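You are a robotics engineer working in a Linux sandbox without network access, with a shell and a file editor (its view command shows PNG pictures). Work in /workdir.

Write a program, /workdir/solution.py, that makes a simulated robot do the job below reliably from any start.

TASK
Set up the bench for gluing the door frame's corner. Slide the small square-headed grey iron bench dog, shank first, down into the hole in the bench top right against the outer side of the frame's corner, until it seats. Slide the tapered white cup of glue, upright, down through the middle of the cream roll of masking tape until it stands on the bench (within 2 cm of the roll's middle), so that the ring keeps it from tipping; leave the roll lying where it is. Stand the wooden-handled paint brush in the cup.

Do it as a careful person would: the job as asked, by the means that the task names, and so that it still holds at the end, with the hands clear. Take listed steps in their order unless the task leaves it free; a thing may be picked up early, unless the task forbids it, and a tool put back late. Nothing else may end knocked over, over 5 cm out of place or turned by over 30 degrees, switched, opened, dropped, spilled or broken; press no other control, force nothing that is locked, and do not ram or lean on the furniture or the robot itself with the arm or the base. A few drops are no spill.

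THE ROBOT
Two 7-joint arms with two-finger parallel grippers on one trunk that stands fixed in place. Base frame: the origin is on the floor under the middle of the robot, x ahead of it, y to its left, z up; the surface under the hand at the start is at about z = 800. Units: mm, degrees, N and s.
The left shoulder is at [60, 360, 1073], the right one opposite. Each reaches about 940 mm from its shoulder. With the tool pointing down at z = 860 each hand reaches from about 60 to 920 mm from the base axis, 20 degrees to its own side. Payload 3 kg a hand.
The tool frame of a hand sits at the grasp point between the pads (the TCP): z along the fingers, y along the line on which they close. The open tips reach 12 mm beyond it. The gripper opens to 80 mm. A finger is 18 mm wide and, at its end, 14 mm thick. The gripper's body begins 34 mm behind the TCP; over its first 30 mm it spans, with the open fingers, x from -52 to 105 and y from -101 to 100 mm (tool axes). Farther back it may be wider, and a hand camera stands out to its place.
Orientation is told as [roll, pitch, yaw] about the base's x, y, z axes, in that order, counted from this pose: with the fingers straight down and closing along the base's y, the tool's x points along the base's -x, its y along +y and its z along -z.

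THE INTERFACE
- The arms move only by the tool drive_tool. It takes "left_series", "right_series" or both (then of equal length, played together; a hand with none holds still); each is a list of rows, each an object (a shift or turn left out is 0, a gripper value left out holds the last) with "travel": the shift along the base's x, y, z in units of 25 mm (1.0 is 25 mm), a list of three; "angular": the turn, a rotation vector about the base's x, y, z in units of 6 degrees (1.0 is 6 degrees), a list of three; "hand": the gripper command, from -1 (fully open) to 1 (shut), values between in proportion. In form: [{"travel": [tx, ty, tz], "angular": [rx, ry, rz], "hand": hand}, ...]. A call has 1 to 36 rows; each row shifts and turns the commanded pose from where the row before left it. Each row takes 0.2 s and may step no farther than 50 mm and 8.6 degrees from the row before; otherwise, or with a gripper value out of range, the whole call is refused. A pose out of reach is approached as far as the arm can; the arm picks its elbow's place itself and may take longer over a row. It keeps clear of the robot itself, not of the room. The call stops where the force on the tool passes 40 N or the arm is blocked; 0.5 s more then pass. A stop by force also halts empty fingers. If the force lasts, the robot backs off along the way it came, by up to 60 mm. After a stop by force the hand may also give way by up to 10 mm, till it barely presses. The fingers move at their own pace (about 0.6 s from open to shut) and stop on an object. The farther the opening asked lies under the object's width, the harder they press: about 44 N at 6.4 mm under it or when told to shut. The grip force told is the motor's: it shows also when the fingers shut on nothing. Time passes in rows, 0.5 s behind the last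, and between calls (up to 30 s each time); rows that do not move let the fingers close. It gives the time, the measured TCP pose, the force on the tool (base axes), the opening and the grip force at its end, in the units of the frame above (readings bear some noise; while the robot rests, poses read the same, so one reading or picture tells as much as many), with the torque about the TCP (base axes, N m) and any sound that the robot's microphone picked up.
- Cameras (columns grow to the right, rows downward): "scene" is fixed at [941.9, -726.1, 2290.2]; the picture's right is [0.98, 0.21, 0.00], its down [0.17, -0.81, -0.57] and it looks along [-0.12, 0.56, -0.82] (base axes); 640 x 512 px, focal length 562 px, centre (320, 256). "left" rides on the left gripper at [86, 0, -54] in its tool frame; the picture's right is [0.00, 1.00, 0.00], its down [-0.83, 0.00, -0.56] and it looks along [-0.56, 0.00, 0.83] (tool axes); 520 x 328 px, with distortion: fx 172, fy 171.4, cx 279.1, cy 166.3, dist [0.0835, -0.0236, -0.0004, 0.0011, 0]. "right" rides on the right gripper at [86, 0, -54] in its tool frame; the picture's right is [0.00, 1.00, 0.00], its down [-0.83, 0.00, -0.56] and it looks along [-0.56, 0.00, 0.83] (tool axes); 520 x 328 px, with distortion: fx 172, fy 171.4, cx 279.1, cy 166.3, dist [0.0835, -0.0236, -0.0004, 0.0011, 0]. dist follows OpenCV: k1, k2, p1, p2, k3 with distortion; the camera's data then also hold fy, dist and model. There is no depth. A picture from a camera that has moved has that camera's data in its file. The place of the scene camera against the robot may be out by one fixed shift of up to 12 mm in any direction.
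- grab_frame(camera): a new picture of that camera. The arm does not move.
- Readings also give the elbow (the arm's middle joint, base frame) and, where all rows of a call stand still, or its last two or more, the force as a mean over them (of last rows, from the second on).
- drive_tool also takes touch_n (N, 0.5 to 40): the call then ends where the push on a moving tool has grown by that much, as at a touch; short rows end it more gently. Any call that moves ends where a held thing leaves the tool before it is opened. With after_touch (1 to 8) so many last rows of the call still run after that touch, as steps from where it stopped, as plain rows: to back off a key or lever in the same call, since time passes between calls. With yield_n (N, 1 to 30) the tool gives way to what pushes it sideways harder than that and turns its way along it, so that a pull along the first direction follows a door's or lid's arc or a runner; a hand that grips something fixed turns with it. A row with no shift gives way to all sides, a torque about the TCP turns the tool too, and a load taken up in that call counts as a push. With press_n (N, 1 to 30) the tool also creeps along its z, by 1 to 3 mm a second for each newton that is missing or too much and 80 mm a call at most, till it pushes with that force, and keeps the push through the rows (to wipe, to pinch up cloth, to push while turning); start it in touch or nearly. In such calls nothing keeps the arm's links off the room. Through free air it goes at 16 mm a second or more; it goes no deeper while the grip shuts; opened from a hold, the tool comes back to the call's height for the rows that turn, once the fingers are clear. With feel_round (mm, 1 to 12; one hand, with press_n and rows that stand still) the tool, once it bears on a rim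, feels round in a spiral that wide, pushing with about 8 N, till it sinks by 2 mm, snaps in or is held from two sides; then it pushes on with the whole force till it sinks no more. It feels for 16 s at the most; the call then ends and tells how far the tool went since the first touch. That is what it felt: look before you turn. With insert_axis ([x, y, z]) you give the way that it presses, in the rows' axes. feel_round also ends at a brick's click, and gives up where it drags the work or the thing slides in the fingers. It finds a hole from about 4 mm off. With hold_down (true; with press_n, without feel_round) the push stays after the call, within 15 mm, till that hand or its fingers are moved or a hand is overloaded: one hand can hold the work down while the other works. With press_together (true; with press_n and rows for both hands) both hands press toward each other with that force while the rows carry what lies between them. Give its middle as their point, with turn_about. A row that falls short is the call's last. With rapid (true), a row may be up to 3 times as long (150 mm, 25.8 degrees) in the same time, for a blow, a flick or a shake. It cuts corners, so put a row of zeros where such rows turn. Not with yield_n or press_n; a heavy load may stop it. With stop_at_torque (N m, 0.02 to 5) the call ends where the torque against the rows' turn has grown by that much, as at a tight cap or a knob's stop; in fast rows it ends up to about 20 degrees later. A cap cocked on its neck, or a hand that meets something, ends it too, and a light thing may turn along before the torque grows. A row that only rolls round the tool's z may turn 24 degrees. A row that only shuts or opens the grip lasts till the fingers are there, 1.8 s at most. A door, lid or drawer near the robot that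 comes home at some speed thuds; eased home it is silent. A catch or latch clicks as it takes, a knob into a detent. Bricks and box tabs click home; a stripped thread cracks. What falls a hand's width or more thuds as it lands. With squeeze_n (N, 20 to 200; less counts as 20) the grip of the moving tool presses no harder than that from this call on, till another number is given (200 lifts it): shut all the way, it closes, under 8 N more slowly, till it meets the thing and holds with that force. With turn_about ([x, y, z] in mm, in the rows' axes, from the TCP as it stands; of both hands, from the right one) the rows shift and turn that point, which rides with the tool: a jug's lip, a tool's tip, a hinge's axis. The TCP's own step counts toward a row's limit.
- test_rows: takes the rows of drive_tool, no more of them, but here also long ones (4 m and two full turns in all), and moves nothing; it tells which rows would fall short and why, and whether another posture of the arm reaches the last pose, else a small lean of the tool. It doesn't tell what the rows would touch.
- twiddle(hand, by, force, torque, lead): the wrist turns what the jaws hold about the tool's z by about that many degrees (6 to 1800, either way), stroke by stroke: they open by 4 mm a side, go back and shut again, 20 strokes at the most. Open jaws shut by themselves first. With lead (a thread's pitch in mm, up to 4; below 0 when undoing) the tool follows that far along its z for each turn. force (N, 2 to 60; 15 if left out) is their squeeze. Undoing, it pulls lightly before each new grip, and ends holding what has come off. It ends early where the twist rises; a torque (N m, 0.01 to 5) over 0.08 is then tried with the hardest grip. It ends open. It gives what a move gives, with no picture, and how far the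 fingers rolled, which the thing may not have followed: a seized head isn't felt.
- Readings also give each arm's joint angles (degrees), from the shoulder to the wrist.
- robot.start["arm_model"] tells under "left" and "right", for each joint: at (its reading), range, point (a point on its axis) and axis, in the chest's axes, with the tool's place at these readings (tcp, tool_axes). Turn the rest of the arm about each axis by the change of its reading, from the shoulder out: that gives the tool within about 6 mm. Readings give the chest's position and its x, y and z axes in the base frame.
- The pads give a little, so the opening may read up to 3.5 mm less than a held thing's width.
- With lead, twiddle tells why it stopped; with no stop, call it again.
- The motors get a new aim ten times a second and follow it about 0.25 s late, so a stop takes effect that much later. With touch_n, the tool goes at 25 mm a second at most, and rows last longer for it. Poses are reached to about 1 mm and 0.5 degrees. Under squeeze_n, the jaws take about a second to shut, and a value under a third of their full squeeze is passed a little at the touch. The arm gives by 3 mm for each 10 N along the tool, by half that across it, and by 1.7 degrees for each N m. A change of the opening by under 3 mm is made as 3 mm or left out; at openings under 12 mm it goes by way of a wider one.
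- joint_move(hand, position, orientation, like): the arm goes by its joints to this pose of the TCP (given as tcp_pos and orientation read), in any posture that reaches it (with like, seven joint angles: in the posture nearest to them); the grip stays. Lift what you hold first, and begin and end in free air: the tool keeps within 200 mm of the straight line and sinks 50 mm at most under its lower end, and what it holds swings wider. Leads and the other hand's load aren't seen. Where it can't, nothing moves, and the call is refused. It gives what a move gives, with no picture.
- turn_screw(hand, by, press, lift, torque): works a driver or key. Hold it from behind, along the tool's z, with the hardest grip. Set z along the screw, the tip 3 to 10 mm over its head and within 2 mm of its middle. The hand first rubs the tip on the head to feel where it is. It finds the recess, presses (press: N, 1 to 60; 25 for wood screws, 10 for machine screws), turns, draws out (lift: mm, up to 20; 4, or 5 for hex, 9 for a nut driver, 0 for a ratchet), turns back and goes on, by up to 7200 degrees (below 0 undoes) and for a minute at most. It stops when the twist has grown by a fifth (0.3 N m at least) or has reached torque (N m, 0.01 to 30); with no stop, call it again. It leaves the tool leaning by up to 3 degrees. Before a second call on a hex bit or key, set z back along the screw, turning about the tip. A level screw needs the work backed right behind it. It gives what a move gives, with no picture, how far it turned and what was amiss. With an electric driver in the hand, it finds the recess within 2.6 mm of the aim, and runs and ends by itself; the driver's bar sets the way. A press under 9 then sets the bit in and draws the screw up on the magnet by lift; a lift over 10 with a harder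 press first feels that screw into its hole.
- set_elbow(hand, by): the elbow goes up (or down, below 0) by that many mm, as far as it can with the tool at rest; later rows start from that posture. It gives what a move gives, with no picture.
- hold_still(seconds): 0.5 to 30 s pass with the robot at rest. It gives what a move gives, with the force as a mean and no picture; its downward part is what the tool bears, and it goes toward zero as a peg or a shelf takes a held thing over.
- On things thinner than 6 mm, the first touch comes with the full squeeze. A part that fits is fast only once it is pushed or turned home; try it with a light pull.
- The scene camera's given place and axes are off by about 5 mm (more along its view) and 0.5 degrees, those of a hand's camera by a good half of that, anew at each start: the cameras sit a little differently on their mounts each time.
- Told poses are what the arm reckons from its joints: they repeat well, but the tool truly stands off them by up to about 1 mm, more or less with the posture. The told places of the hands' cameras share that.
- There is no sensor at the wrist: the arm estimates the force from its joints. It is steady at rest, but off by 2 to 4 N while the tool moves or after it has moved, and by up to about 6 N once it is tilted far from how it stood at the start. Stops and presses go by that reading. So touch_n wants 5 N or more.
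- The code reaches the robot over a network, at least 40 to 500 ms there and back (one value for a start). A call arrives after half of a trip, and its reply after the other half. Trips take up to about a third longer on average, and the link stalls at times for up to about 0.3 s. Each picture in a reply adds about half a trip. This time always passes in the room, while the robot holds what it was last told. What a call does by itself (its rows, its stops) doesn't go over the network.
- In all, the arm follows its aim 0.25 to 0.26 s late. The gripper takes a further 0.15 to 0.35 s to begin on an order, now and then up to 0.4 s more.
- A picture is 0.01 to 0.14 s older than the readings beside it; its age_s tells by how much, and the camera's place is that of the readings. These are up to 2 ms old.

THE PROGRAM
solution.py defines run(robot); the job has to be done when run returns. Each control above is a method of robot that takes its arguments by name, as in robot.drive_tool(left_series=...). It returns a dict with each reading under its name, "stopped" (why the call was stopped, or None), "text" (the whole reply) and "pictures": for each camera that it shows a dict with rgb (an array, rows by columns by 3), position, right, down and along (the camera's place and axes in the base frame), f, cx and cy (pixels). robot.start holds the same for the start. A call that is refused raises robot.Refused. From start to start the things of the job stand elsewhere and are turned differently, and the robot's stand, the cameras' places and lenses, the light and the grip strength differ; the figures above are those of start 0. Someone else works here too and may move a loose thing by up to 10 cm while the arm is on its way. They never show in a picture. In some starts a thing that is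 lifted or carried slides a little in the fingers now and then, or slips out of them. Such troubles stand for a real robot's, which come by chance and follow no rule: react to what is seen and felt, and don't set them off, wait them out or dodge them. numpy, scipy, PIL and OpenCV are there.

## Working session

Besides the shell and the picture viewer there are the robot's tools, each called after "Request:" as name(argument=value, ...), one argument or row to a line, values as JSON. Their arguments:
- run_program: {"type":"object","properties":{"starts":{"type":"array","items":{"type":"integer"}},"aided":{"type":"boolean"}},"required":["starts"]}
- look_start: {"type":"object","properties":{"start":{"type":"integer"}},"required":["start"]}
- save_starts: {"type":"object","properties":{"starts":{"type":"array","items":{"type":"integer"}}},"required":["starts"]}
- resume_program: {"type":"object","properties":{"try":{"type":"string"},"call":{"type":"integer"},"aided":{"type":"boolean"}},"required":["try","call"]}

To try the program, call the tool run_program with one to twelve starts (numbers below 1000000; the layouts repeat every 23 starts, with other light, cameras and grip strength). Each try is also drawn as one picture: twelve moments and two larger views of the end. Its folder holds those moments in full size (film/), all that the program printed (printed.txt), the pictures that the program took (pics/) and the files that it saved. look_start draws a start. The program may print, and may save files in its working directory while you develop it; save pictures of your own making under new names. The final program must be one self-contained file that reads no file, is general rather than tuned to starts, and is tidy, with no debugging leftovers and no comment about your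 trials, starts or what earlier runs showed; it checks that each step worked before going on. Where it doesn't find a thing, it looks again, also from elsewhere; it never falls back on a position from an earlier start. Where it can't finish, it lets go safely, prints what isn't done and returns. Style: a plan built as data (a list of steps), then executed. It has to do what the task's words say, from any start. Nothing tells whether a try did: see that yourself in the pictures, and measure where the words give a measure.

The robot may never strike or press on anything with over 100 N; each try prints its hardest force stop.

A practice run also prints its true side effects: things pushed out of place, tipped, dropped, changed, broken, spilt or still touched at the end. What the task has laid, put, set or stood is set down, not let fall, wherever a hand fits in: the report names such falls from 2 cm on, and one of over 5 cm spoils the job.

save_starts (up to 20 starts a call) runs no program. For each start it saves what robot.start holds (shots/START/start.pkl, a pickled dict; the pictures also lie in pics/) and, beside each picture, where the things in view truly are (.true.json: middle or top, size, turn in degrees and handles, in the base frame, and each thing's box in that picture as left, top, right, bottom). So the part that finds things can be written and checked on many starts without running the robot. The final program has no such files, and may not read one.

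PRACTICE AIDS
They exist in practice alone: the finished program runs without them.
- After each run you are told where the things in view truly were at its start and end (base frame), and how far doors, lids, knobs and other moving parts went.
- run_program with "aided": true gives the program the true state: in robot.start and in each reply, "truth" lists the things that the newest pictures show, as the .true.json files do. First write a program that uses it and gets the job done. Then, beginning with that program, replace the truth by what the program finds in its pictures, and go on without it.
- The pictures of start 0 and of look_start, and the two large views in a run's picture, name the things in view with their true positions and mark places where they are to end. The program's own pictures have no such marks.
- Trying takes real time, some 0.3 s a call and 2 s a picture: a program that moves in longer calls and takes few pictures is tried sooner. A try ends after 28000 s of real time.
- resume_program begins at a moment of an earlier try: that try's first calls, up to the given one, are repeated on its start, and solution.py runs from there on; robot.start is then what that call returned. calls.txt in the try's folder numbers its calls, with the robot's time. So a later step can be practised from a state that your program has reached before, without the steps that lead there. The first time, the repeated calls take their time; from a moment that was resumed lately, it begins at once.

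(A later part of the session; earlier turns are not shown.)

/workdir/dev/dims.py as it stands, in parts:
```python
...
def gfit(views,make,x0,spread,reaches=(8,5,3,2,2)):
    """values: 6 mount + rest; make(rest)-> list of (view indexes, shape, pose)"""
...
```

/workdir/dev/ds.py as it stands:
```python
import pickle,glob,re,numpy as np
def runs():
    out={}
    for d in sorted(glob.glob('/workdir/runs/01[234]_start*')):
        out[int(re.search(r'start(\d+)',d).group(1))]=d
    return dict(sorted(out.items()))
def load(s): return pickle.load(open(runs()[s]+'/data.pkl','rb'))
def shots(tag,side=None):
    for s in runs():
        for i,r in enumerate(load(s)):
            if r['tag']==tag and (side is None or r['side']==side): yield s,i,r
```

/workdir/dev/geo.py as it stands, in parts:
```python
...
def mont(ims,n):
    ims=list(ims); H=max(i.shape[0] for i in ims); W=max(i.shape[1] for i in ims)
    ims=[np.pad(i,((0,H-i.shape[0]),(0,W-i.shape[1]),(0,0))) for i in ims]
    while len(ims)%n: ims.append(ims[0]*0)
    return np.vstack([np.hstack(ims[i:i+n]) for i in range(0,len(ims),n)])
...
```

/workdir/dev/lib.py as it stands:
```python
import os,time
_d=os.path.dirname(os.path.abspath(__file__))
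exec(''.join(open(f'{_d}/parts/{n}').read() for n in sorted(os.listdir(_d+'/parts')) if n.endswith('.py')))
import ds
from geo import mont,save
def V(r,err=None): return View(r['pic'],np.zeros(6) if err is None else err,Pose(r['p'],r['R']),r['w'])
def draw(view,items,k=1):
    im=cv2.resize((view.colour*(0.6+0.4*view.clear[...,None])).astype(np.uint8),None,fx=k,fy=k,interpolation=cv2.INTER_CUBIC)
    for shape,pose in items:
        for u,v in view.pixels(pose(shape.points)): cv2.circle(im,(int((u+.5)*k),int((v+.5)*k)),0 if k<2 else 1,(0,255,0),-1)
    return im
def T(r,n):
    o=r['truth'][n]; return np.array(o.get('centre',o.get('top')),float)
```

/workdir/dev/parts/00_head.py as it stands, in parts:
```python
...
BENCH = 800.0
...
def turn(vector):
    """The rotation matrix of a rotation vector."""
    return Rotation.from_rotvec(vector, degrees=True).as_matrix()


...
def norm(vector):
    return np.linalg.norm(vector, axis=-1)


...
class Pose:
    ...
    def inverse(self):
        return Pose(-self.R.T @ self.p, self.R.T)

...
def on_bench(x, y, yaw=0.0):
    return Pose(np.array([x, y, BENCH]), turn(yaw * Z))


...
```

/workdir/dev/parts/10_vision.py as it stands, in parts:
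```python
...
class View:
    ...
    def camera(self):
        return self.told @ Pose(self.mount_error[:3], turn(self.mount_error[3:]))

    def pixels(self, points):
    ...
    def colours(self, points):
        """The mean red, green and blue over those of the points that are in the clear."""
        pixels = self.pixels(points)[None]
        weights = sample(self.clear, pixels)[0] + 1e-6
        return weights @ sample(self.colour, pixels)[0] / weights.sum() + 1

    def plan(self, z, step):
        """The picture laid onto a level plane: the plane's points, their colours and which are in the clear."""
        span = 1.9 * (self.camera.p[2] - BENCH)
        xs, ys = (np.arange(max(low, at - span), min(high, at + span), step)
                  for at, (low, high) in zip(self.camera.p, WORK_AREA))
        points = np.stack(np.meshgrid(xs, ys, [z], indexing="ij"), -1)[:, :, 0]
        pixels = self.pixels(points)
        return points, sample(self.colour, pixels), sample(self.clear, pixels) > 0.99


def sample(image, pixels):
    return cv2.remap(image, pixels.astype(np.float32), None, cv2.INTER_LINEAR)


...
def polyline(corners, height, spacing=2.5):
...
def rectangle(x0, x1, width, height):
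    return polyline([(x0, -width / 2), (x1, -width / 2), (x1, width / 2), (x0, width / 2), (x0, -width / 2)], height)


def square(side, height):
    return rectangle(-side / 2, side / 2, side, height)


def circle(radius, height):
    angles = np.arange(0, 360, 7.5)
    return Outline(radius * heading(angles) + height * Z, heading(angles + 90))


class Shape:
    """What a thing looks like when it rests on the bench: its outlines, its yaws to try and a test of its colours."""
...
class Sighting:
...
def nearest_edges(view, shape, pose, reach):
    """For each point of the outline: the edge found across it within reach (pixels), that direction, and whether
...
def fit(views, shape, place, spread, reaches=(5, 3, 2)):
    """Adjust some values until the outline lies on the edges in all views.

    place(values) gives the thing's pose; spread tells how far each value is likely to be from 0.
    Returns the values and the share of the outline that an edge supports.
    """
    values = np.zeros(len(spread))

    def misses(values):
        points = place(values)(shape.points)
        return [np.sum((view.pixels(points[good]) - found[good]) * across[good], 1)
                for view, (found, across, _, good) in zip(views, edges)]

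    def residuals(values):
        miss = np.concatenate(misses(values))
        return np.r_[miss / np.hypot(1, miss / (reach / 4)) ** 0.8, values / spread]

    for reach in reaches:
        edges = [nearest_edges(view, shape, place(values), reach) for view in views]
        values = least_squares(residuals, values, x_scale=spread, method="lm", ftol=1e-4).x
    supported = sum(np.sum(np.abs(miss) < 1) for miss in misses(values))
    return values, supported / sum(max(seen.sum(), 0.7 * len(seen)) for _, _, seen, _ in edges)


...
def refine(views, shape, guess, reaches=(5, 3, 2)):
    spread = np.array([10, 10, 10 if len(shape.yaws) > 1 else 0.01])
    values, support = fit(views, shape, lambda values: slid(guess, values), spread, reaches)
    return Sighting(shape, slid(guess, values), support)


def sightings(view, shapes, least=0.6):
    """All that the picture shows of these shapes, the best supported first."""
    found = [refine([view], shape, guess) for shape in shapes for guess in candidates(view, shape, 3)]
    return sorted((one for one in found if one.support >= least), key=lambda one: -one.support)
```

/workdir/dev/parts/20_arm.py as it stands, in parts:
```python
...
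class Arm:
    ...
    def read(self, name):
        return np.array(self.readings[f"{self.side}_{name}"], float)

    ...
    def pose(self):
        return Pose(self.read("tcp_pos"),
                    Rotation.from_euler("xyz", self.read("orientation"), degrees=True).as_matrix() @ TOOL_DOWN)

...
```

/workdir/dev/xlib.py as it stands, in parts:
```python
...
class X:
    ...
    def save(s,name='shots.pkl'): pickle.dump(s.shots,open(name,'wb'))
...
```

```bash
cd /workdir/dev; python3 - <<'E'
s=open('parts/10_vision.py').read()
s=s.replace("span = 1.9 * (self.camera.p[2] - BENCH)","span = 1.6 * (self.camera.p[2] - BENCH)")
s=s.replace("""    supported = sum(np.sum(np.abs(miss) < 1) for miss in misses(values))
""","""    middle = place(values)(shape.points.mean(0))
    supported = sum(np.sum(np.abs(miss) < max(0.8, view.focal[0] / norm(middle - view.camera.p)))
                    for view, miss in zip(views, misses(values)))
""")
open('parts/10_vision.py','w').write(s)
E
cat > parts/15_things.py <<'E'

# ---------------------------------------------------------------- the things of the job

def any_colour(view, pose):
    return True


FRAME_NEAR, FRAME_END, FRAME_WIDTH, FRAME_TOP = 16.0, 88.0, 136.0, 44.0
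FRAME_FAR = FRAME_NEAR + FRAME_WIDTH
CORNER = Shape("frame's corner",
               [polyline([(FRAME_NEAR, -150), (FRAME_NEAR, FRAME_END), (FRAME_FAR, FRAME_END)], FRAME_TOP, 5),
                square(21.5, 0)], np.arange(-9, 10, 1.5), any_colour)
DOG = Shape("bench dog", [square(27.7, 74.7)], np.arange(-45, 45, 7.5), any_colour, 1.5)
LYING_DOG = Shape("lying bench dog", [rectangle(-17.5, 17.2, 27.7, 27.5), rectangle(17.5, 57.5, 19.2, 23.3)], np.arange(0, 360, 7.5), any_colour)
UPTURNED_DOG = Shape("upturned bench dog", [square(19.2, 74.7), square(27.7, 34.7)], np.arange(-45, 45, 7.5), any_colour, 1.5)
CUP = Shape("cup", [circle(38, 75.5)], [0], any_colour)
TAPE = Shape("tape roll", [circle(55.9, 25), circle(37.7, 25)], [0], any_colour)
HANDLE = np.array([(-73,0),(-70, 7.2), (-65, 11.5), (-58, 14), (-48, 15), (-39, 15.2), (-28, 14.6), (-13, 12.2), (-1, 10.5), (8, 10.1), (17, 11.9), (27, 16.5), (39, 21.2), (55, 24), (94, 24.7)])
BRUSH = Shape("brush", [polyline(np.r_[HANDLE[::-1], HANDLE[1:] * (1, -1)], 11, 4)], np.arange(0, 360, 4), any_colour, 3.0)
E
cat > ev.py <<'E'
from lib import *
import pickle,sys
from multiprocessing import Pool
cv2.setNumThreads(1)
ERR=pickle.load(open('err.pkl','rb'))
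def true_place(r,sh):
    t=r['truth']
    if sh is CORNER: return T(r,'dog hole')[:2] if 'dog hole' in t else None
    if sh in(DOG,LYING_DOG,UPTURNED_DOG):
        o=t['iron bench dog']
        if {0:DOG,90:LYING_DOG,180:UPTURNED_DOG}.get(o['tilt']) is not sh or r['tag']=='doghand': return None
        return np.array(o['centre'][:2])
    n={CUP:'glue cup',TAPE:'masking tape',BRUSH:'paint brush'}[sh]
    return T(r,n)[:2] if n in t else None
SH=[CORNER,DOG,LYING_DOG,UPTURNED_DOG,CUP,TAPE,BRUSH]
def centre(s): return s.pose([{LYING_DOG:20,BRUSH:39}.get(s.shape,0),0,0])[:2]
def use(r,sh):
    if sh is CORNER: return r['tag'] in('survey','hole','fallensurvey')
    if sh in(DOG,LYING_DOG,UPTURNED_DOG): return r['side']=='right' and r['tag'] in('survey','dog','fallen','fallensurvey')
    return r['tag'] in('survey','fallensurvey') or r['side']=='left'
def one(a):
    s,which=a; out=[]
    for i,r in enumerate(ds.load(s)):
        for k in which:
            sh=SH[k]
            if not use(r,sh): continue
            v=V(r,None if sh is CORNER else ERR[s,r['side']]); tp=true_place(r,sh)
            vis=False
            if tp is not None:
                P=np.r_[tp,800]+sh.points*[.5 if sh in(BRUSH,LYING_DOG) else 1,1,1]; vis=sample(v.clear,v.pixels(P)[None]).mean()>.95 and norm(tp-v.camera.p[:2])<1.3*(v.camera.p[2]-800)
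            S=sightings(v,[sh],0.3)
            out.append((s,i,r['tag'],k,vis,[(x.support,None if tp is None else norm(centre(x)-tp),x.pose.p,x.yaw) for x in S]))
    return out
if __name__=='__main__':
    which=[int(a) for a in sys.argv[1:]] or range(7)
    with Pool(2) as p: R=sum(p.map(one,[(s,which) for s in ds.runs()]),[])
    pickle.dump(R,open('ev.pkl','wb'))
    for k in which:
        rows=[r for r in R if r[3]==k]; tol=14 if k==0 else 6
        good=[(max([c[0] for c in r[5] if c[1] is not None and c[1]<tol],default=0),r[0],r[1]) for r in rows if r[4]]
        bad=[(c[0],r[0],r[1]) for r in rows for c in r[5] if c[1] is None or c[1]>=tol]
        f=lambda L:' '.join(f'{a:.2f}@{b}/{c}' for a,b,c in L)
        print(SH[k].name,len(good),'median',np.median([g[0] for g in good]).round(2),'\n  worst true',f(sorted(good)[:10]),'\n  best false',f(sorted(bad)[::-1][:10]), 'n>.6:',sum(b[0]>.6 for b in bad))
E
time python3 ev.py
```

```text
frame's corner 94 median 0.91 
  worst true 0.58@31/3 0.59@36/3 0.60@27/3 0.61@32/3 0.67@25/3 0.71@45/3 0.72@27/2 0.72@31/2 0.73@43/3 0.74@42/3 
  best false 0.86@32/0 0.75@36/0 0.74@33/16 0.74@31/1 0.74@38/2 0.73@43/0 0.73@28/14 0.73@44/14 0.72@35/2 0.72@32/14 n>.6: 176
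bench dog 95 median 1.0 
  worst true 0.72@43/1 0.78@44/0 0.89@41/0 0.94@27/0 0.94@27/1 0.94@27/6 0.94@32/0 0.97@27/5 0.97@35/1 0.97@41/1 
  best false 0.87@45/1 0.75@45/1 0.73@39/11 0.72@46/0 0.72@43/0 0.72@39/0 0.72@33/13 0.72@31/0 0.72@28/1 0.72@27/1 n>.6: 52
lying bench dog 63 median 0.99 
  worst true 0.83@30/12 0.84@35/11 0.84@41/12 0.87@32/13 0.87@34/12 0.89@27/12 0.90@26/12 0.90@44/12 0.91@33/13 0.93@37/13 
  best false 0.76@25/0 0.76@45/6 0.73@33/13 0.73@43/0 0.72@43/0 0.71@27/0 0.70@45/0 0.70@31/0 0.70@44/0 0.68@40/0 n>.6: 23
upturned bench dog 3 median 0.83 
  worst true 0.73@29/11 0.83@29/10 0.93@29/12 
  best false 0.64@24/6 0.62@29/10 0.60@29/11 0.58@24/13 0.55@46/1 0.55@45/6 0.55@30/10 0.55@35/12 0.55@24/5 0.53@46/13 n>.6: 2
cup 111 median 0.79 
  worst true 0.00@39/17 0.48@38/14 0.48@43/20 0.48@46/1 0.54@41/14 0.58@35/1 0.58@44/20 0.62@31/22 0.62@41/1 0.65@28/1 
  best false 0.94@37/19 0.94@32/21 0.92@30/20 0.89@39/19 0.86@39/22 0.83@45/21 0.82@46/19 0.80@32/18 0.78@38/19 0.77@24/20 n>.6: 49
tape roll 109 median 0.99 
  worst true 0.00@39/20 0.00@44/14 0.50@39/19 0.53@39/18 0.56@39/17 0.68@27/17 0.76@24/18 0.82@35/16 0.84@36/17 0.86@36/18 
  best false 1.00@33/15 1.00@26/1 0.99@44/14 0.95@43/1 0.76@24/14 0.70@39/20 0.67@41/15 0.65@31/13 0.63@41/14 0.60@37/1 n>.6: 9
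brush 91 median 0.88 
  worst true 0.00@25/18 0.00@38/1 0.00@39/14 0.44@38/17 0.53@32/13 0.56@38/14 0.57@32/1 0.58@32/20 0.59@30/16 0.60@43/14 
  best false 0.78@39/18 0.71@38/15 0.68@36/21 0.68@38/13 0.67@37/14 0.65@37/0 0.64@39/14 0.63@39/21 0.63@40/13 0.63@30/1 n>.6: 14
real	6m8.909s
user	11m40.597s
sys	0m5.362s
```

```bash
cd /workdir/dev; cat > show.py <<'E'
from ev import *
def show(items,name='a.png',n=3,least=.45):
    ims=[]
    for s,i,sh in items:
        r=ds.load(s)[i]; v=V(r,None if sh is CORNER else ERR[s,r['side']]); S=sightings(v,[sh],least)
        im=draw(v,[(x.shape,x.pose) for x in S]); cv2.putText(im,f'{s}/{i} '+' '.join(f'{x.support:.2f}' for x in S),(5,320),0,.5,(255,255,0),1); ims.append(im)
    save(name,mont(ims,n))
E
python3 -c "
from show import *
show([(39,17,CUP),(38,14,CUP),(43,20,CUP),(37,19,CUP),(32,21,CUP),(39,20,TAPE),(44,14,TAPE),(27,17,TAPE),(25,18,BRUSH),(38,1,BRUSH),(39,18,BRUSH),(45,1,DOG)])"
```

```text
(no output)
```

View /workdir/dev/a.png

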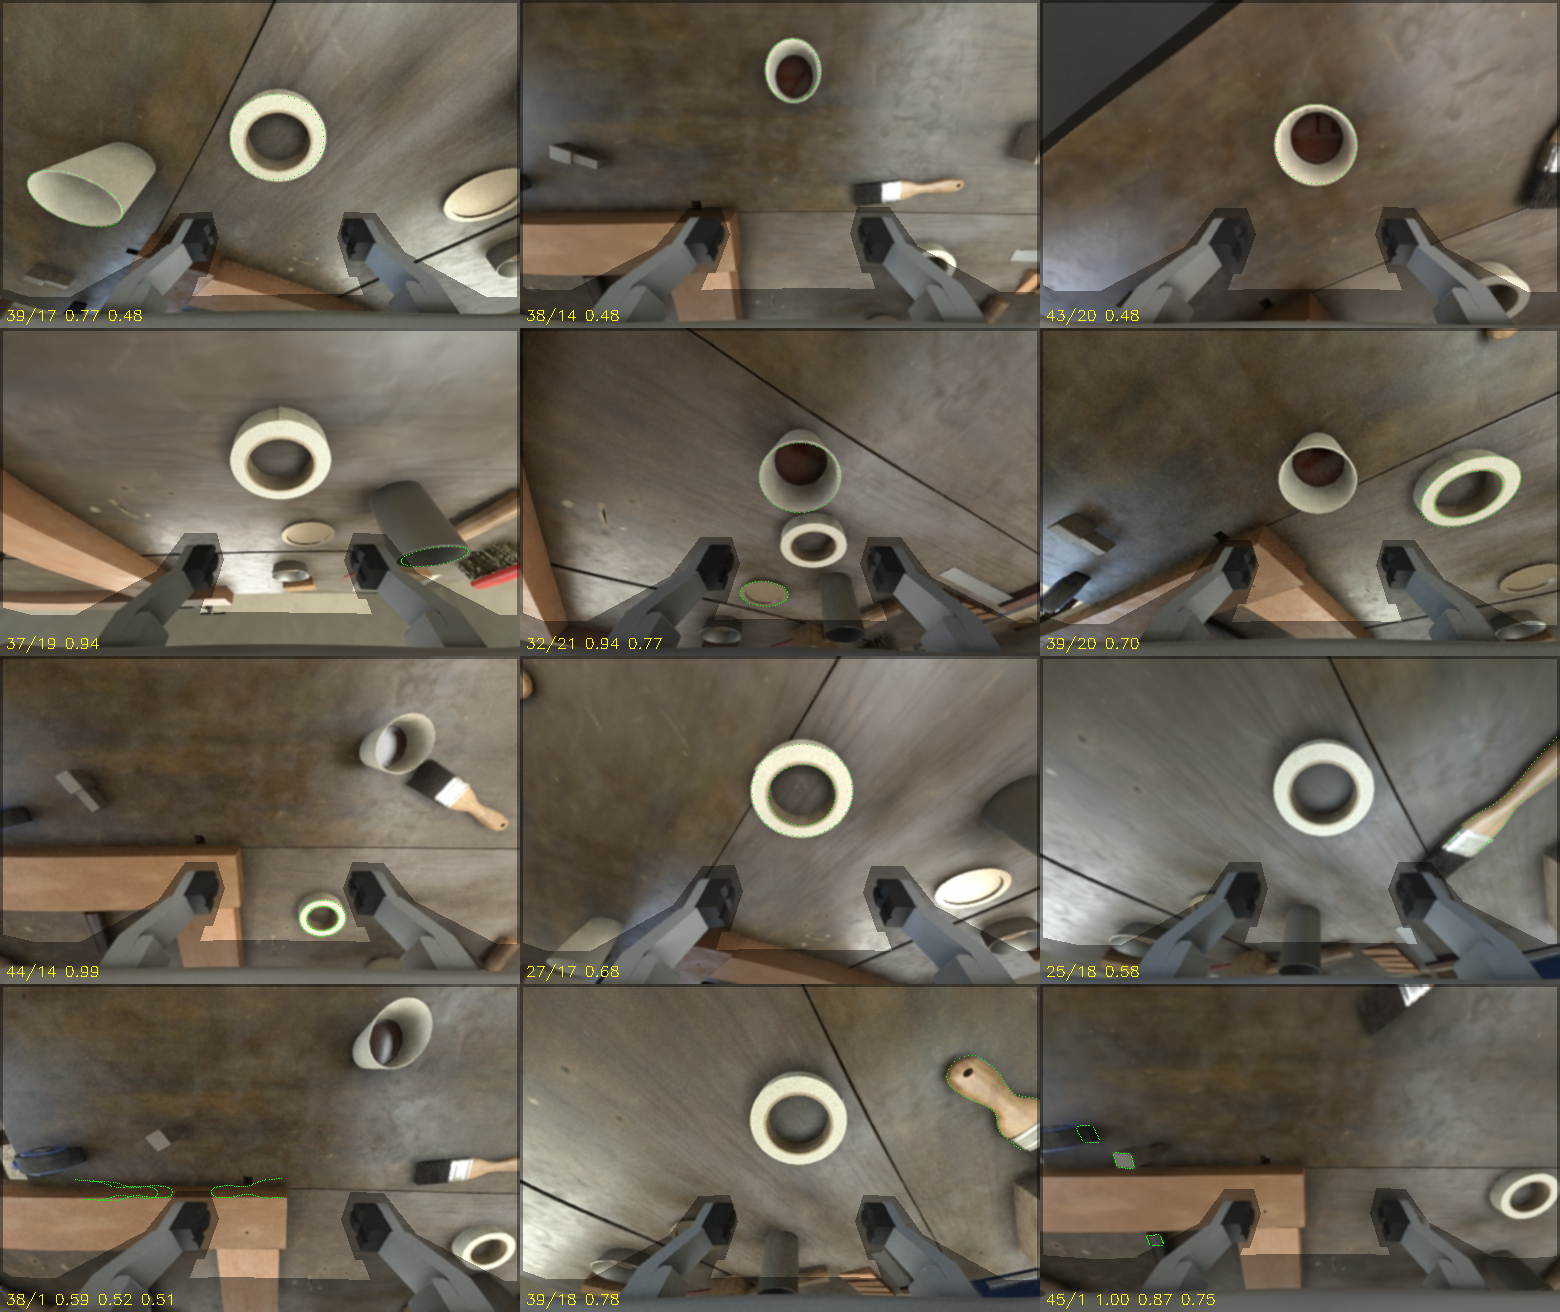

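```bash
cd /workdir/dev; cat > dims3.py <<'E'
from dims import *
np.set_printoptions(precision=2,suppress=True,linewidth=200)
ERR=pickle.load(open('err.pkl','rb')); O=[]
for s in ds.runs():
    D=ds.load(s)
    R=[r for r in D if r['tag']=='tape']; d=T(R[-1],'masking tape'); R=[r for r in R if norm(T(r,'masking tape')-d)<1]
    R2=[r for r in D if r['tag']=='survey' and r['side']=='left'][:1]; h=T(R2[-1],'dog hole')
    views=[V(r) for r in R+R2]
    v,m,u=gfit(views,lambda v:[(range(len(R)),TAPE,on_bench(*d[:2]+v[:2])),([len(R)],CORNER,on_bench(*h[:2]))],[0,0],[.5,.5]); ERR[s,'left']=v[:6]
    R2=[r for r in D if r['tag']=='cup']; c=T(R2[-1],'glue cup'); o=[]
    for r in R2:
        w=V(r,v[:6]); pose=on_bench(*T(r,'glue cup')[:2]); best=[]
        rad=CUP.points*[1,1,0]/38; facing=np.sum((w.camera.p-pose(CUP.points))*(rad-.15*Z),1)>0
        pose=refine([w],CUP,pose).pose
        f,a,seen,g=nearest_edges(w,CUP,pose,3); px=w.pixels(pose(CUP.points)); k=np.sum((w.pixels(pose(CUP.points+rad))-px)*a,1)
        dr=np.sum((f-px)*a,1)/k
        o.append([np.median(dr[g&~facing]),np.median(dr[g&facing]) if (g&facing).any() else np.nan,*(pose.p[:2]-T(r,'glue cup')[:2])])
    print(s,v,round(m,2),round(u,2),np.ravel(o))
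pickle.dump(ERR,open('err.pkl','wb'))
E
python3 dims3.py
```

```text
24 [ 1.23 -1.73 -2.59  0.1   0.16 -0.17  0.49 -1.03] 0.12 0.99 [ 0.33 -0.    1.19 -1.44  0.28  0.02  1.22 -0.2 ]
25 [-3.75  0.05  2.48 -0.16 -0.44  0.03  0.18 -0.83] 0.11 0.99 [ 0.17 -0.02  0.82 -0.59  0.27  0.06  0.83 -0.13]
26 [-0.27 -2.5  -0.5   0.02 -0.24  0.45  0.06  0.25] 0.1 0.99 [ 0.85   nan -0.49  1.06  0.62   nan -0.47  0.12]
27 [-2.39 -1.68  4.47 -0.03 -0.05 -0.06 -0.63 -0.03] 0.09 0.99 [ 0.34 -0.13 -0.01  0.34  0.3   0.03  0.11  0.97]
28 [ 2.91 -0.09 -0.03 -0.03 -0.22  0.1  -0.04  0.5 ] 0.09 0.99 [ 0.21  0.02  1.   -0.71  0.24 -0.    1.39  0.47]
29 [ 1.1  -1.97 -0.28 -0.11  0.08 -0.13  0.08  0.  ] 0.13 1.0 [ 0.8    nan -0.86  0.89  0.69   nan -0.75  0.59]
30 [ 1.82 -0.04  3.69  0.14 -0.11  0.12  0.58  1.19] 0.11 0.98 [ 0.14 -0.03  1.63  0.9   0.13 -0.06  1.55  1.1 ]
31 [ 1.88 -1.59 -2.05 -0.02 -0.21 -0.02 -0.29  0.32] 0.09 1.0 [ 0.29 -0.05  0.39 -0.13  0.36  0.    0.56  0.28]
32 [-1.02 -1.1   1.82 -0.07 -0.15 -0.28 -0.11 -0.53] 0.1 0.99 [ 0.12  0.05  0.31 -0.87  0.33  0.05  0.41 -0.49]
33 [ 0.58 -5.07  4.6  -0.08  0.02 -0.15 -0.18  0.95] 0.17 0.96 [ 0.23 -0.06  0.92  0.33  0.18  0.05  0.71  1.12]
34 [-2.77  0.51  2.17  0.26 -0.27  0.16  0.83 -0.55] 0.1 0.99 [ 0.17  0.    1.32 -1.    0.14  0.01  1.47  0.06]
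35 [ 2.29 -0.89  5.41  0.16 -0.1   0.13  1.1   0.1 ] 0.11 0.99 [ 0.29 -0.04  2.02 -0.95  0.3  -0.01  2.17  0.08]
36 [-2.49 -3.22  4.79 -0.12 -0.23  0.06 -0.55  0.81] 0.09 0.99 [ 0.84   nan -0.99  0.91  0.81   nan -1.15 -0.06]
37 [-2.56  0.4  -0.14 -0.18 -0.25  0.29  0.13 -1.26] 0.13 1.0 [ 0.24  0.07  0.84 -1.19  0.19  0.04  1.04 -0.16]
38 [ 4.8  -0.58  1.44 -0.12 -0.1  -0.05 -0.15  0.73] 0.08 0.99 [0.3  0.   0.91 0.19 0.42 0.12 1.14 0.8 ]
39 [ 0.53 -3.49 -5.28 -0.29  0.11 -0.21 -0.66 -0.85] 0.13 1.0 [ 0.32  0.05 -0.05 -0.77  0.26  0.1   0.1   0.14]
40 [ 1.57 -0.29  1.53 -0.27 -0.15 -0.06 -0.31  0.19] 0.1 1.0 [ 0.23 -0.05  0.63 -0.42  0.1  -0.1   0.71  0.48]
41 [-0.77 -2.77 -2.27 -0.05 -0.13 -0.03 -0.2  -0.22] 0.13 0.99 [ 0.24 -0.02  0.64 -0.25  0.16 -0.    0.43  0.3 ]
42 [ 0.54 -0.61 -0.58 -0.16 -0.49  0.07  0.22  0.8 ] 0.1 1.0 [0.14 0.04 1.07 0.49 0.31 0.09 1.1  1.01]
43 [ 2.64 -1.53  2.29 -0.11 -0.08 -0.03  0.41  0.03] 0.07 0.99 [ 0.71   nan -0.43  0.62  0.68   nan -0.62 -0.68]
44 [-1.87 -1.06  0.12 -0.46 -0.25 -0.21  0.25 -0.97] 0.12 0.99 [ 0.72   nan -1.02  0.19  0.73   nan -0.99 -1.5 ]
45 [-1.44 -1.24  0.55 -0.07  0.09 -0.14 -0.47 -0.54] 0.11 1.0 [ 0.16  0.02  0.51 -0.99  0.25  0.05  0.16  0.1 ]
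46 [ 3.7  -1.51 -0.41 -0.24 -0.14 -0.05  0.26 -0.42] 0.11 0.99 [ 0.23 -0.03  0.75 -0.54  0.23 -0.01  1.1  -0.17]
```

```bash
cd /workdir/dev; cat > col.py <<'E'
from ev import *
R=pickle.load(open('ev.pkl','rb'))
def patch(x,y,z,a,b=None):
    b=a if b is None else b
    return np.array([(x+i,y+j,z) for i in (-a,0,a) for j in (-b,0,b)])
def light(c): return np.log(c.mean())
def warm(c): return np.log(c[0]/c[2])
def feats(k,v,P):
    C=lambda p:v.colours(P(p)); med=lambda p:np.median(sample(v.colour,v.pixels(P(p))[None])[0],0)+1
    sd=lambda p:np.log(sample(v.colour,v.pixels(P(p))[None])[0].mean(1)+10).std()
    if k==0:
        top=med(patch(50,0,44,20,60)); b=med(patch(-30,0,0,15,70)); beyond=med(patch(50,125,44,20,15)); h=C(patch(0,0,0,5))
        return [warm(top)-warm(b),light(top)-light(b),warm(top)-warm(beyond),light(h)-light(med(circle(20,0).points))]
    if k in(1,2,3):
        p={1:patch(0,0,75,8),2:np.r_[patch(0,0,28,9),patch(38,0,23,12,5)],3:patch(0,0,75,5)}[k]; z=p[0,2]
        ring={1:square(38,75).points,2:rectangle(-24,64,40,28).points,3:square(27,75).points}[k]
        rl=np.log(sample(v.colour,v.pixels(P(ring))[None])[0].mean(1)+1)
        t=C(p); return [t.mean(),warm(t),sd(p),light(t)-np.percentile(rl,20),light(t)-np.median(rl),light(t)-np.log(np.median(v.colour[:200]))]
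    if k==4:
        wall=med(circle(33,45).points); out=med(circle(50,75).points); ins=np.log(sample(v.colour,v.pixels(P(np.r_[circle(30,75).points,circle(15,75).points]))[None])[0].mean(1)+1)
        return [wall.mean(),warm(wall),light(wall)-light(out),light(wall)-np.percentile(ins,10),light(med(circle(37,75).points))-light(out)]
    if k==5:
        t=med(circle(47,25).points); return [t.mean(),warm(t),light(t)-light(med(circle(28,25).points)),light(t)-light(med(circle(72,25).points))]
    if k==6:
        h=med(np.r_[patch(-35,0,14,20,6),patch(35,0,14,12,8)]); s1=med(patch(-10,27,11,35,3)); s2=med(patch(-10,-27,11,35,3)); br=med(patch(120,0,12,12,12))
        return [warm(h)-max(warm(s1),warm(s2)),light(h)-max(light(s1),light(s2)),light(h)-light(br),warm(h)-warm(med(patch(75,0,15,10,12)))]
F={}
cache=None
for s,i,tag,k,vis,cs in R:
    if cache is None or cache[0]!=s: cache=(s,ds.load(s))
    r=cache[1][i]; v=V(r,None if k==0 else ERR[s,r['side']])
    for sup,e,p,yaw in cs:
        if sup<.5: continue
        ok=e is not None and e<(14 if k==0 else 10)
        F.setdefault((k,ok),[]).append(feats(k,v,Pose(p,turn(yaw*Z)))+[sup,s,i])
pickle.dump(F,open('F.pkl','wb'))
np.set_printoptions(precision=2,suppress=True,linewidth=200)
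for k in range(7):
    print(SH[k].name)
    for ok in(True,False):
        a=np.array(F[k,ok])[:,:-2]; print(' ',ok,len(a),*[np.percentile(a,q,axis=0) for q in((0,3,50,97,100) if ok else (10,50,90))],sep='\n     ' if 0 else ' ')
E
python3 col.py
```

```text
frame's corner
  True 183 [-0.21  0.04 -0.38 -2.57  0.58] [ 0.09  0.19 -0.28 -2.26  0.65] [ 0.27  0.56  0.31 -1.27  0.91] [ 0.47  0.77  0.43 -0.48  1.  ] [0.63 4.56 0.51 0.44 1.  ]
  False 386 [-0.12 -0.04 -0.09 -0.02  0.53] [0.17 0.48 0.2  0.06 0.6 ] [0.44 0.83 0.39 0.25 0.7 ]
bench dog
  True 95 [82.46  0.    0.    0.58  0.35  0.13  0.72] [86.52  0.07  0.01  0.63  0.4   0.27  0.93] [111.63   0.19   0.02   0.92   0.72   0.44   1.  ] [131.91   0.33   0.04   1.31   1.08   0.58   1.  ] [142.15   0.34   0.04   1.39   1.13   0.61   1.  ]
  False 173 [29.58  0.04  0.03 -0.3  -0.57 -0.89  0.5 ] [93.14  0.19  0.07  0.3   0.05  0.25  0.56] [185.73   0.41   0.37   1.24   0.77   1.07   0.69]
lying bench dog
  True 70 [78.16  0.08  0.01  0.77  0.52  0.25  0.5 ] [82.82  0.1   0.02  0.81  0.56  0.29  0.5 ] [104.13   0.21   0.03   0.94   0.68   0.47   0.97] [128.13   0.33   0.28   1.31   0.86   0.66   1.  ] [137.43   0.35   0.41   1.45   0.9    0.68   1.  ]
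  False 84 [48.97  0.11  0.08 -0.09 -0.35 -0.44  0.5 ] [73.89  0.26  0.21  0.44  0.19  0.05  0.56] [108.53   0.42   0.4    0.68   0.4    0.38   0.69]
upturned bench dog
  True 3 [122.96   0.2    0.02   1.13   0.93   0.38   0.73] [123.41   0.2    0.02   1.14   0.93   0.39   0.74] [130.48   0.2    0.02   1.16   0.98   0.45   0.83] [136.57   0.22   0.03   1.2    1.11   0.56   0.93] [136.96   0.22   0.03   1.21   1.11   0.56   0.93]
  False 29 [35.13  0.01  0.01  0.   -0.11 -0.66  0.5 ] [89.22  0.22  0.08  0.53  0.39  0.18  0.53] [137.97   0.52   0.33   1.33   0.58   0.62   0.58]
cup
  True 139 [65.54  0.05 -0.15  0.12 -1.78  0.51] [80.79  0.06 -0.09  0.23 -0.16  0.54] [116.18   0.18   0.4    1.28   0.64   0.77] [159.19   0.27   0.95   4.76   1.05   0.94] [179.3    0.34   1.91   5.04   1.16   0.98]
  False 77 [58.08  0.13 -0.48 -0.36 -0.48  0.51] [92.99  0.21 -0.1   0.3   0.07  0.63] [119.5    0.26   0.07   1.     0.57   0.77]
tape roll
  True 154 [162.21   0.     1.     0.45   0.5 ] [178.57   0.     1.04   0.62   0.63] [227.57   0.12   1.23   0.8    0.99] [254.35   0.18   1.39   0.94   1.  ] [255.39   0.25   1.52   1.07   1.  ]
  False 12 [130.8    0.05  -0.06   0.23   0.51] [219.59   0.11   1.15   0.65   0.64] [249.55   0.28   1.24   0.83   1.  ]
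brush
  True 111 [-0.05  0.36 -0.26  0.18  0.52] [0.01 0.37 1.   0.2  0.57] [0.14 0.56 1.27 0.35 0.85] [0.24 0.9  5.25 0.48 1.  ] [0.3  0.94 5.38 0.55 1.  ]
  False 97 [-0.07 -0.92 -0.17 -0.05  0.51] [ 0.25 -0.73  0.1   0.02  0.56] [ 0.3  -0.08  0.47  0.15  0.6 ]
```

```bash
cd /workdir/dev; python3 -c "
from lib import *
np.set_printoptions(precision=1,suppress=True,linewidth=200)
ims=[]
for s in ds.runs():
    D={r['tag']:r for r in ds.load(s)}
    if 'doghand' not in D: continue
    o=[]
    for t in('dogat','doghand'):
        r=D[t]; o.append(Pose(r['p'],r['R']@turn(-12*Y)).inverse()(T(r,'iron bench dog')))
    print(s,o[0],o[1]-o[0],r['truth']['iron bench dog']['tilt'],r['w'])
    ims.append(cv2.resize(r['pic']['rgb'][120:300,200:360],None,fx=1.6,fy=1.6,interpolation=cv2.INTER_CUBIC))
save('a.png',mont(ims,6))
"; ls ../runs/011_start11 ../runs/011_start11/pics; head -c 1500 ../runs/011_start11/printed.txt
```

```text
24 [ 0.3 -0.2 29. ] [-0.2 -0.  -0.6] 0 27.9
25 [ 0.1  0.7 29.7] [-0.4 -0.9 -0.8] 1 27.8
26 [ 0.7  0.1 28.2] [ 0.2 -0.1 -0.4] 0 27.9
27 [ 0.2 -0.4 29.3] [-0.7  0.2 -1. ] 0 27.9
28 [ 0.3  0.3 29. ] [-0.3 -0.6 -0.9] 0 27.7
31 [-0.3  0.1 28.9] [-0.4 -0.4 -0.8] 0 28.0
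32 [-1.  -0.6 28.8] [ 0.3  0.5 -0.2] 1 28.0
33 [-0.8 -0.1 28.7] [ 0.2 -0.1 -0.5] 1 27.9
34 [ 0.   0.  28.4] [-0.6 -0.  -0.2] 0 28.1
36 [-0.2  0.  28.7] [-0.3  0.2 -0.4] 0 28.1
37 [ 0.1 -0.5 28.7] [-0.5  0.4 -0.3] 0 28.0
38 [-0.6 -0.1 29.9] [ 0.3  0.  -0.3] 0 27.9
39 [-0.   0.5 29.3] [ 0.2 -0.9 -0.6] 0 27.9
41 [ 0.2 -0.2 29. ] [-0.3  0.2 -0.2] 0 27.9
43 [ 0.6  0.3 29.7] [ 0.3 -0.7 -0.1] 0 27.8
44 [-0.2 -0.7 28.5] [-0.   0.4 -0.6] 0 28.1
45 [-0.4 -0.1 28.5] [-0.1  0.1 -0.4] 0 27.8
46 [ 0.3  0.1 29.4] [-0.2 -0.  -0.6] 0 27.8
../runs/011_start11:
calls.txt
film
film.png
pics
printed.txt
shots.pkl
solution.py

../runs/011_start11/pics:
000_left.json
000_left.png
000_right.json
000_right.png
000_scene.json
000_scene.png
039_right.json
039_right.png
042_right.json
042_right.png
dog w27.9 (0,-0,-28) t0 |24.2 w27.9 (0,0,-27) t1 | w27.9 (-0,-0,-28) t0 | w27.9 (0,-0,-27) t0 | w27.9 (-0,-0,-28) t0 |
dog w27.9 (0,0,-27) t0 |24.0 w27.9 (0,0,-27) t0 | w27.9 (1,0,-26) t0 | w27.9 (1,0,-27) t0 | w27.9 (0,-0,-27) t0 |
STOP stopped in row 5 (right hand): the held thing left the tool; the comma [567.4, -263.6, 925.2]
dog w27.9 (-0,-0,-27) t0 |23.8 w0.0 (-1,62,-99) t87 |
fallen {'name': 'iron bench dog', 'centre': [557.0, -192.0, 814.0], 'size': [28.0, 28.0, 75.0], 'yaw': -151.0, 'tilt': 90, 'foot_top_z': [800.0, 828.0]}
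cup w4.2 (-0,-34,-20) t1 |23.8 w4.0 (-1,-34,-20) t1 | w4.0 (-1,-35,-19) t2 | w4.0 (-0,-35,-20) t1 | w4.0 (-1,-35,-20) t1 |
cup w4.2 (0,-35,-20) t1 |23.7 w4.2 (-0,-34,-20) t1 | w4.2 (-0,-35,-20) t1 | w4.2 (-0,-35,-19) t1 | w4.2 (0,-34,-20) t1 |
cup w4.0 (-0,-35,-19) t1 |24.3 w4.0 (0,-34,-19) t1 | w4.0 (-0,-35,-19) t1 | w4.0 (-1,-35,-19) t1 | w4.0 (0,-34,-20) t1 |
cup w4.0 (0,-35,-20) t1 |24.0 w3.7 (-0,-35,-20) t1 | w3.7 (-0,-35,-20) t1 | w3.7 (0,-35,-19) t1 | w3.7 (0,-35,-20) t1 |
```

View /workdir/dev/a.png

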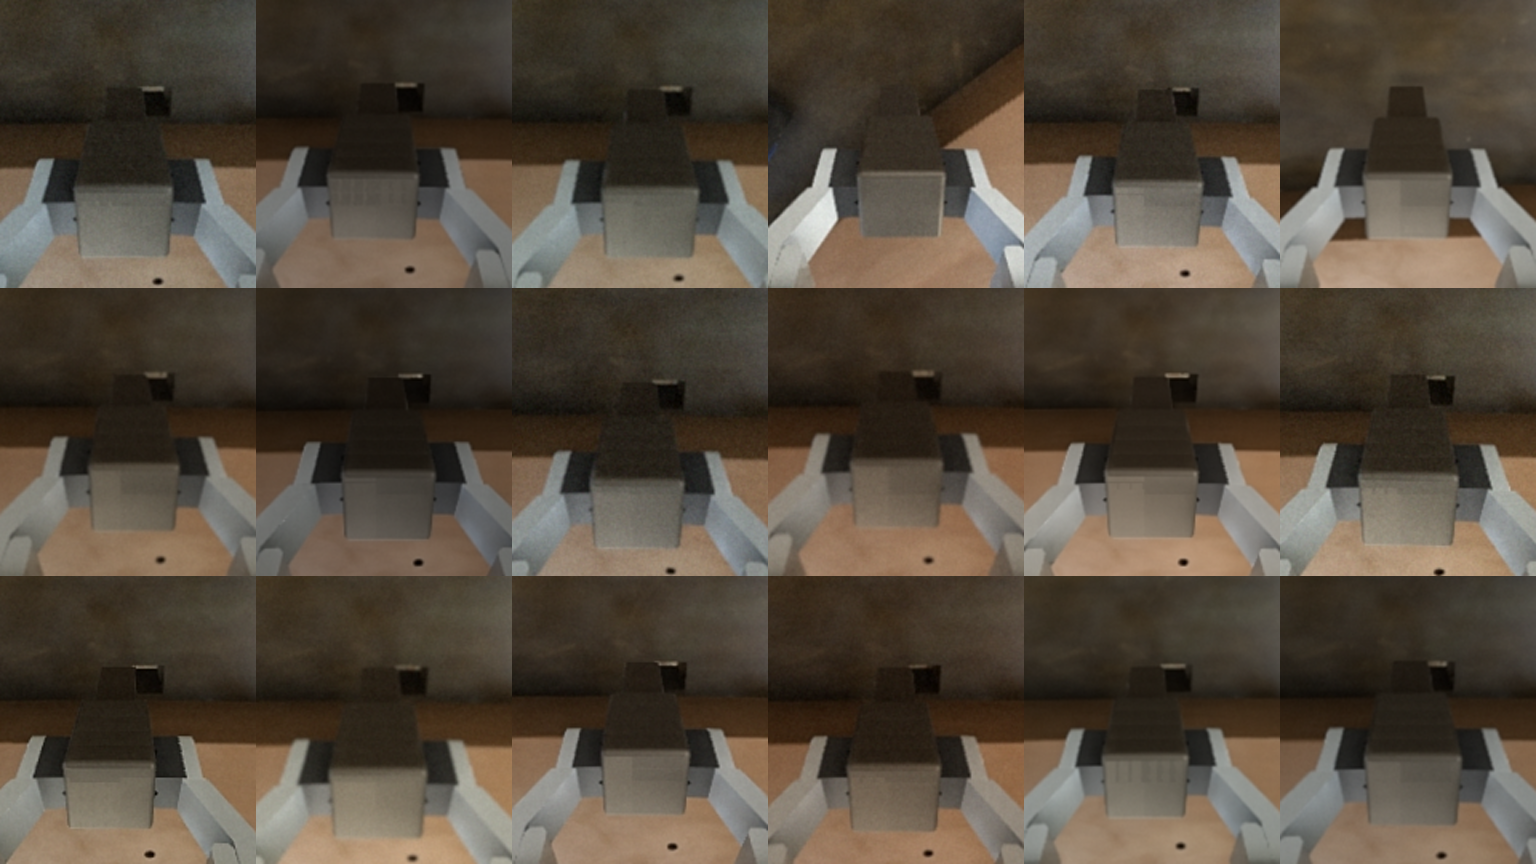

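```bash
cd /workdir/runs; grep -h -i "brush\|STOP" 011_start*/printed.txt 010_start*/printed.txt | cut -c1-250 | head -60; cat ../dev/t5.py | sed -n 1,70p
```

```text
STOP stopped in row 4 (right hand): the held thing left the tool; the comma [579.8, 14.2, 924.7]
STOP stopped in row 5 (right hand): the held thing left the tool; the comma [583.3, 14.0, 925.2]
STOP stopped in row 5 (right hand): the held thing left the tool; the comma [567.4, -263.6, 925.2]
STOP stopped in row 5 (right hand): the held thing left the tool; the comma [453.0, -259.0, 925.8]
STOP stopped in row 5 (left hand): the held thing left the tool; the comman [502.6, 519.8, 858.8]
STOP stopped in row 5 (left hand): the held thing left the tool; the comman [500.5, 520.2, 1021.9]
STOP stopped in row 7 (left hand): the held thing left the tool; the comman [493.8, 530.1, 881.5]
STOP stopped in row 5 (left hand): the held thing left the tool; the comman [513.0, 491.4, 1026.5]
STOP stopped in row 4 (left hand): the force on the tool passed its limit a [585.9, 389.3, 842.9]
STOP stopped in row 9 (left hand): the held thing left the tool; the comman [501.9, 295.7, 901.2]
STOP stopped in row 6 (left hand): the held thing left the tool; the comman [492.8, 292.1, 1053.9]
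STOP stopped in row 6 (left hand): the held thing left the tool; the comman [478.5, 263.0, 871.7]
STOP stopped in row 8 (left hand): the force on the tool passed its limit a [515.8, 240.1, 812.3]
STOP stopped in row 6 (left hand): the held thing left the tool; the comman [468.4, 260.5, 871.0]
STOP stopped in row 9 (left hand): the held thing left the tool; the comman [438.9, 207.5, 897.9]
STOP stopped in row 6 (left hand): the held thing left the tool; the comman [437.3, 208.4, 1055.2]
STOP stopped in row 10 (left hand): the held thing left the tool; the comma [486.1, 205.1, 913.5]
STOP stopped in row 3 (left hand): the held thing left the tool; the comman [493.6, 154.8, 1052.1]
import pickle,numpy as np
from xlib import ori
from geo import *
S=pickle.load(open('../runs/003_start0/shots.pkl','rb'))
ims=[]
a=np.radians(173); b=np.array([np.cos(a),np.sin(a),0]); n=np.array([-b[1],b[0],0])
for s in (S[12],S[14]):
    c=Cam(s['pic']); r=1/6
    im=c.plane(np.array([452,206,811])-b*125-n*40,b*r,n*r,1500,480)
    ims.append(grid(im,60))
save('a.png',mont(ims,1))
S=pickle.load(open('../runs/005_start0/shots.pkl','rb'))
print([s['tag'] for s in S])
save('b.png',mont([s['pic']['rgb'] for s in S[:8]+S[10:]],4))
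```

```bash
cd /workdir/runs; cat 010_start1[01]/printed.txt | cut -c1-230 | head -40; cat 009_start5/printed.txt | cut -c1-200 | head -20
```

```text
123,25 w72.0 (-15,2) a25 | w50.2 (-15,2) a25 |29.0 w50.2 (-16,4) a22 | w50.2 (-16,4) a22 | w50.0 (-18,8) a18 |
STOP stopped in row 5 (left hand): the held thing left the tool; the comman [502.6, 519.8, 858.8]
123,35 w72.0 (-15,-1) a35 | w50.2 (-15,-1) a35 |29.0 w13.0 (-38,36) a35 | w0.0 (52,241) a-15 | w0.0 (-30,24) a35 |
73,10 w72.2 (36,13) a10 | w22.9 (36,13) a10 |28.8 w22.9 (36,13) a10 | w22.7 (36,12) a9 | w22.7 (36,13) a10 |
STOP stopped in row 5 (left hand): the held thing left the tool; the comman [500.5, 520.2, 1021.9]
123,15 w72.4 (-14,3) a15 | w50.4 (-15,3) a15 |28.7 w50.4 (-14,3) a14 | w0.0 (143,200) a-35 | w0.0 (-7,36) a15 |
STOP stopped in row 7 (left hand): the held thing left the tool; the comman [493.8, 530.1, 881.5]
118,30 w72.4 (-11,3) a30 | w50.2 (-11,3) a30 |28.6 w10.6 (-41,61) a30 | w0.0 (79,235) a-20 | w0.0 (-23,29) a30 |
STOP stopped in row 5 (left hand): the held thing left the tool; the comman [513.0, 491.4, 1026.5]
73,0 w71.6 (37,5) a0 | w23.0 (38,5) a0 |28.9 w23.0 (37,5) a-0 | w0.0 (104,256) a-50 | w0.0 (-128,34) a0 |
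STOP stopped in row 4 (left hand): the force on the tool passed its limit a [585.9, 389.3, 842.9]
123,30 w72.0 (-26,31) a30 | w0.0 (-26,32) a30 |22.7 w0.0 (-75,109) a31 |
126,25 w72.2 (-25,28) a24 | w0.0 (-24,28) a24 |22.8 w0.0 (-67,105) a26 |
123,25 w71.9 (-15,2) a25 | w50.4 (-15,2) a25 |24.4 w50.4 (-16,1) a25 | w50.2 (-16,8) a18 | w50.2 (-17,8) a18 |
STOP stopped in row 9 (left hand): the held thing left the tool; the comman [501.9, 295.7, 901.2]
123,35 w72.2 (-16,-1) a35 | w50.4 (-16,-1) a35 |24.2 w0.0 (-59,72) a35 |
73,10 w71.7 (36,13) a10 | w22.7 (34,13) a10 |23.6 w22.7 (34,12) a9 | w22.7 (34,13) a10 | w22.7 (34,15) a12 |
STOP stopped in row 6 (left hand): the held thing left the tool; the comman [492.8, 292.1, 1053.9]
123,15 w71.7 (-14,4) a15 | w50.6 (-15,4) a15 |23.9 w50.6 (-15,3) a14 | w0.0 (134,207) a-35 | w0.0 (-17,33) a15 |
STOP stopped in row 6 (left hand): the held thing left the tool; the comman [478.5, 263.0, 871.7]
118,30 w71.7 (-11,3) a30 | w50.2 (-11,3) a30 |24.0 w6.8 (-38,52) a30 | w0.0 (78,234) a-20 | w0.0 (-24,28) a30 |
STOP stopped in row 8 (left hand): the force on the tool passed its limit a [515.8, 240.1, 812.3]
73,0 w72.2 (37,5) a-0 | w22.9 (37,5) a-0 |23.5 w22.9 (37,5) a-1 | w22.7 (36,7) a1 | w22.7 (35,10) a5 |
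123,30 w71.9 (-15,0) a30 | w50.4 (-15,0) a30 |24.1 w50.4 (-16,0) a29 | w50.4 (-16,0) a30 | w50.4 (-16,0) a30 |
STOP stopped in row 6 (left hand): the held thing left the tool; the comman [468.4, 260.5, 871.0]
126,25 w72.4 (-17,1) a25 | w50.4 (-17,0) a25 |24.0 w13.4 (-39,52) a25 | w0.0 (93,230) a-25 | w0.0 (-28,28) a25 |
35,25 w60.1 (65,39) a25 | w30.4 (65,39) a25 |27.1 w30.4 (61,47) a31 | w30.4 (56,55) a37 | w30.4 (58,51) a34 |
78,15 w60.5 (29,15) a15 | w22.6 (35,15) a14 |26.9 w22.6 (35,15) a14 | w22.6 (35,16) a14 | w22.6 (35,16) a14 |
35,35 w59.7 (57,50) a35 | w30.4 (57,50) a35 |26.7 w30.4 (57,50) a35 | w30.4 (54,54) a38 | w30.4 (49,59) a43 |
35,15 w60.5 (71,26) a15 | w30.4 (71,26) a15 |27.1 w30.4 (69,31) a19 | w30.4 (66,39) a24 | w30.4 (66,40) a25 |
78,25 w60.5 (26,21) a25 | w22.6 (31,23) a25 |27.0 w22.6 (31,23) a24 | w22.6 (32,23) a24 | w22.6 (32,23) a24 |
50,20 w59.7 (54,28) a20 | w27.7 (54,27) a20 |26.7 w27.7 (54,28) a19 | w27.3 (54,27) a20 | w27.3 (54,28) a19 |
```

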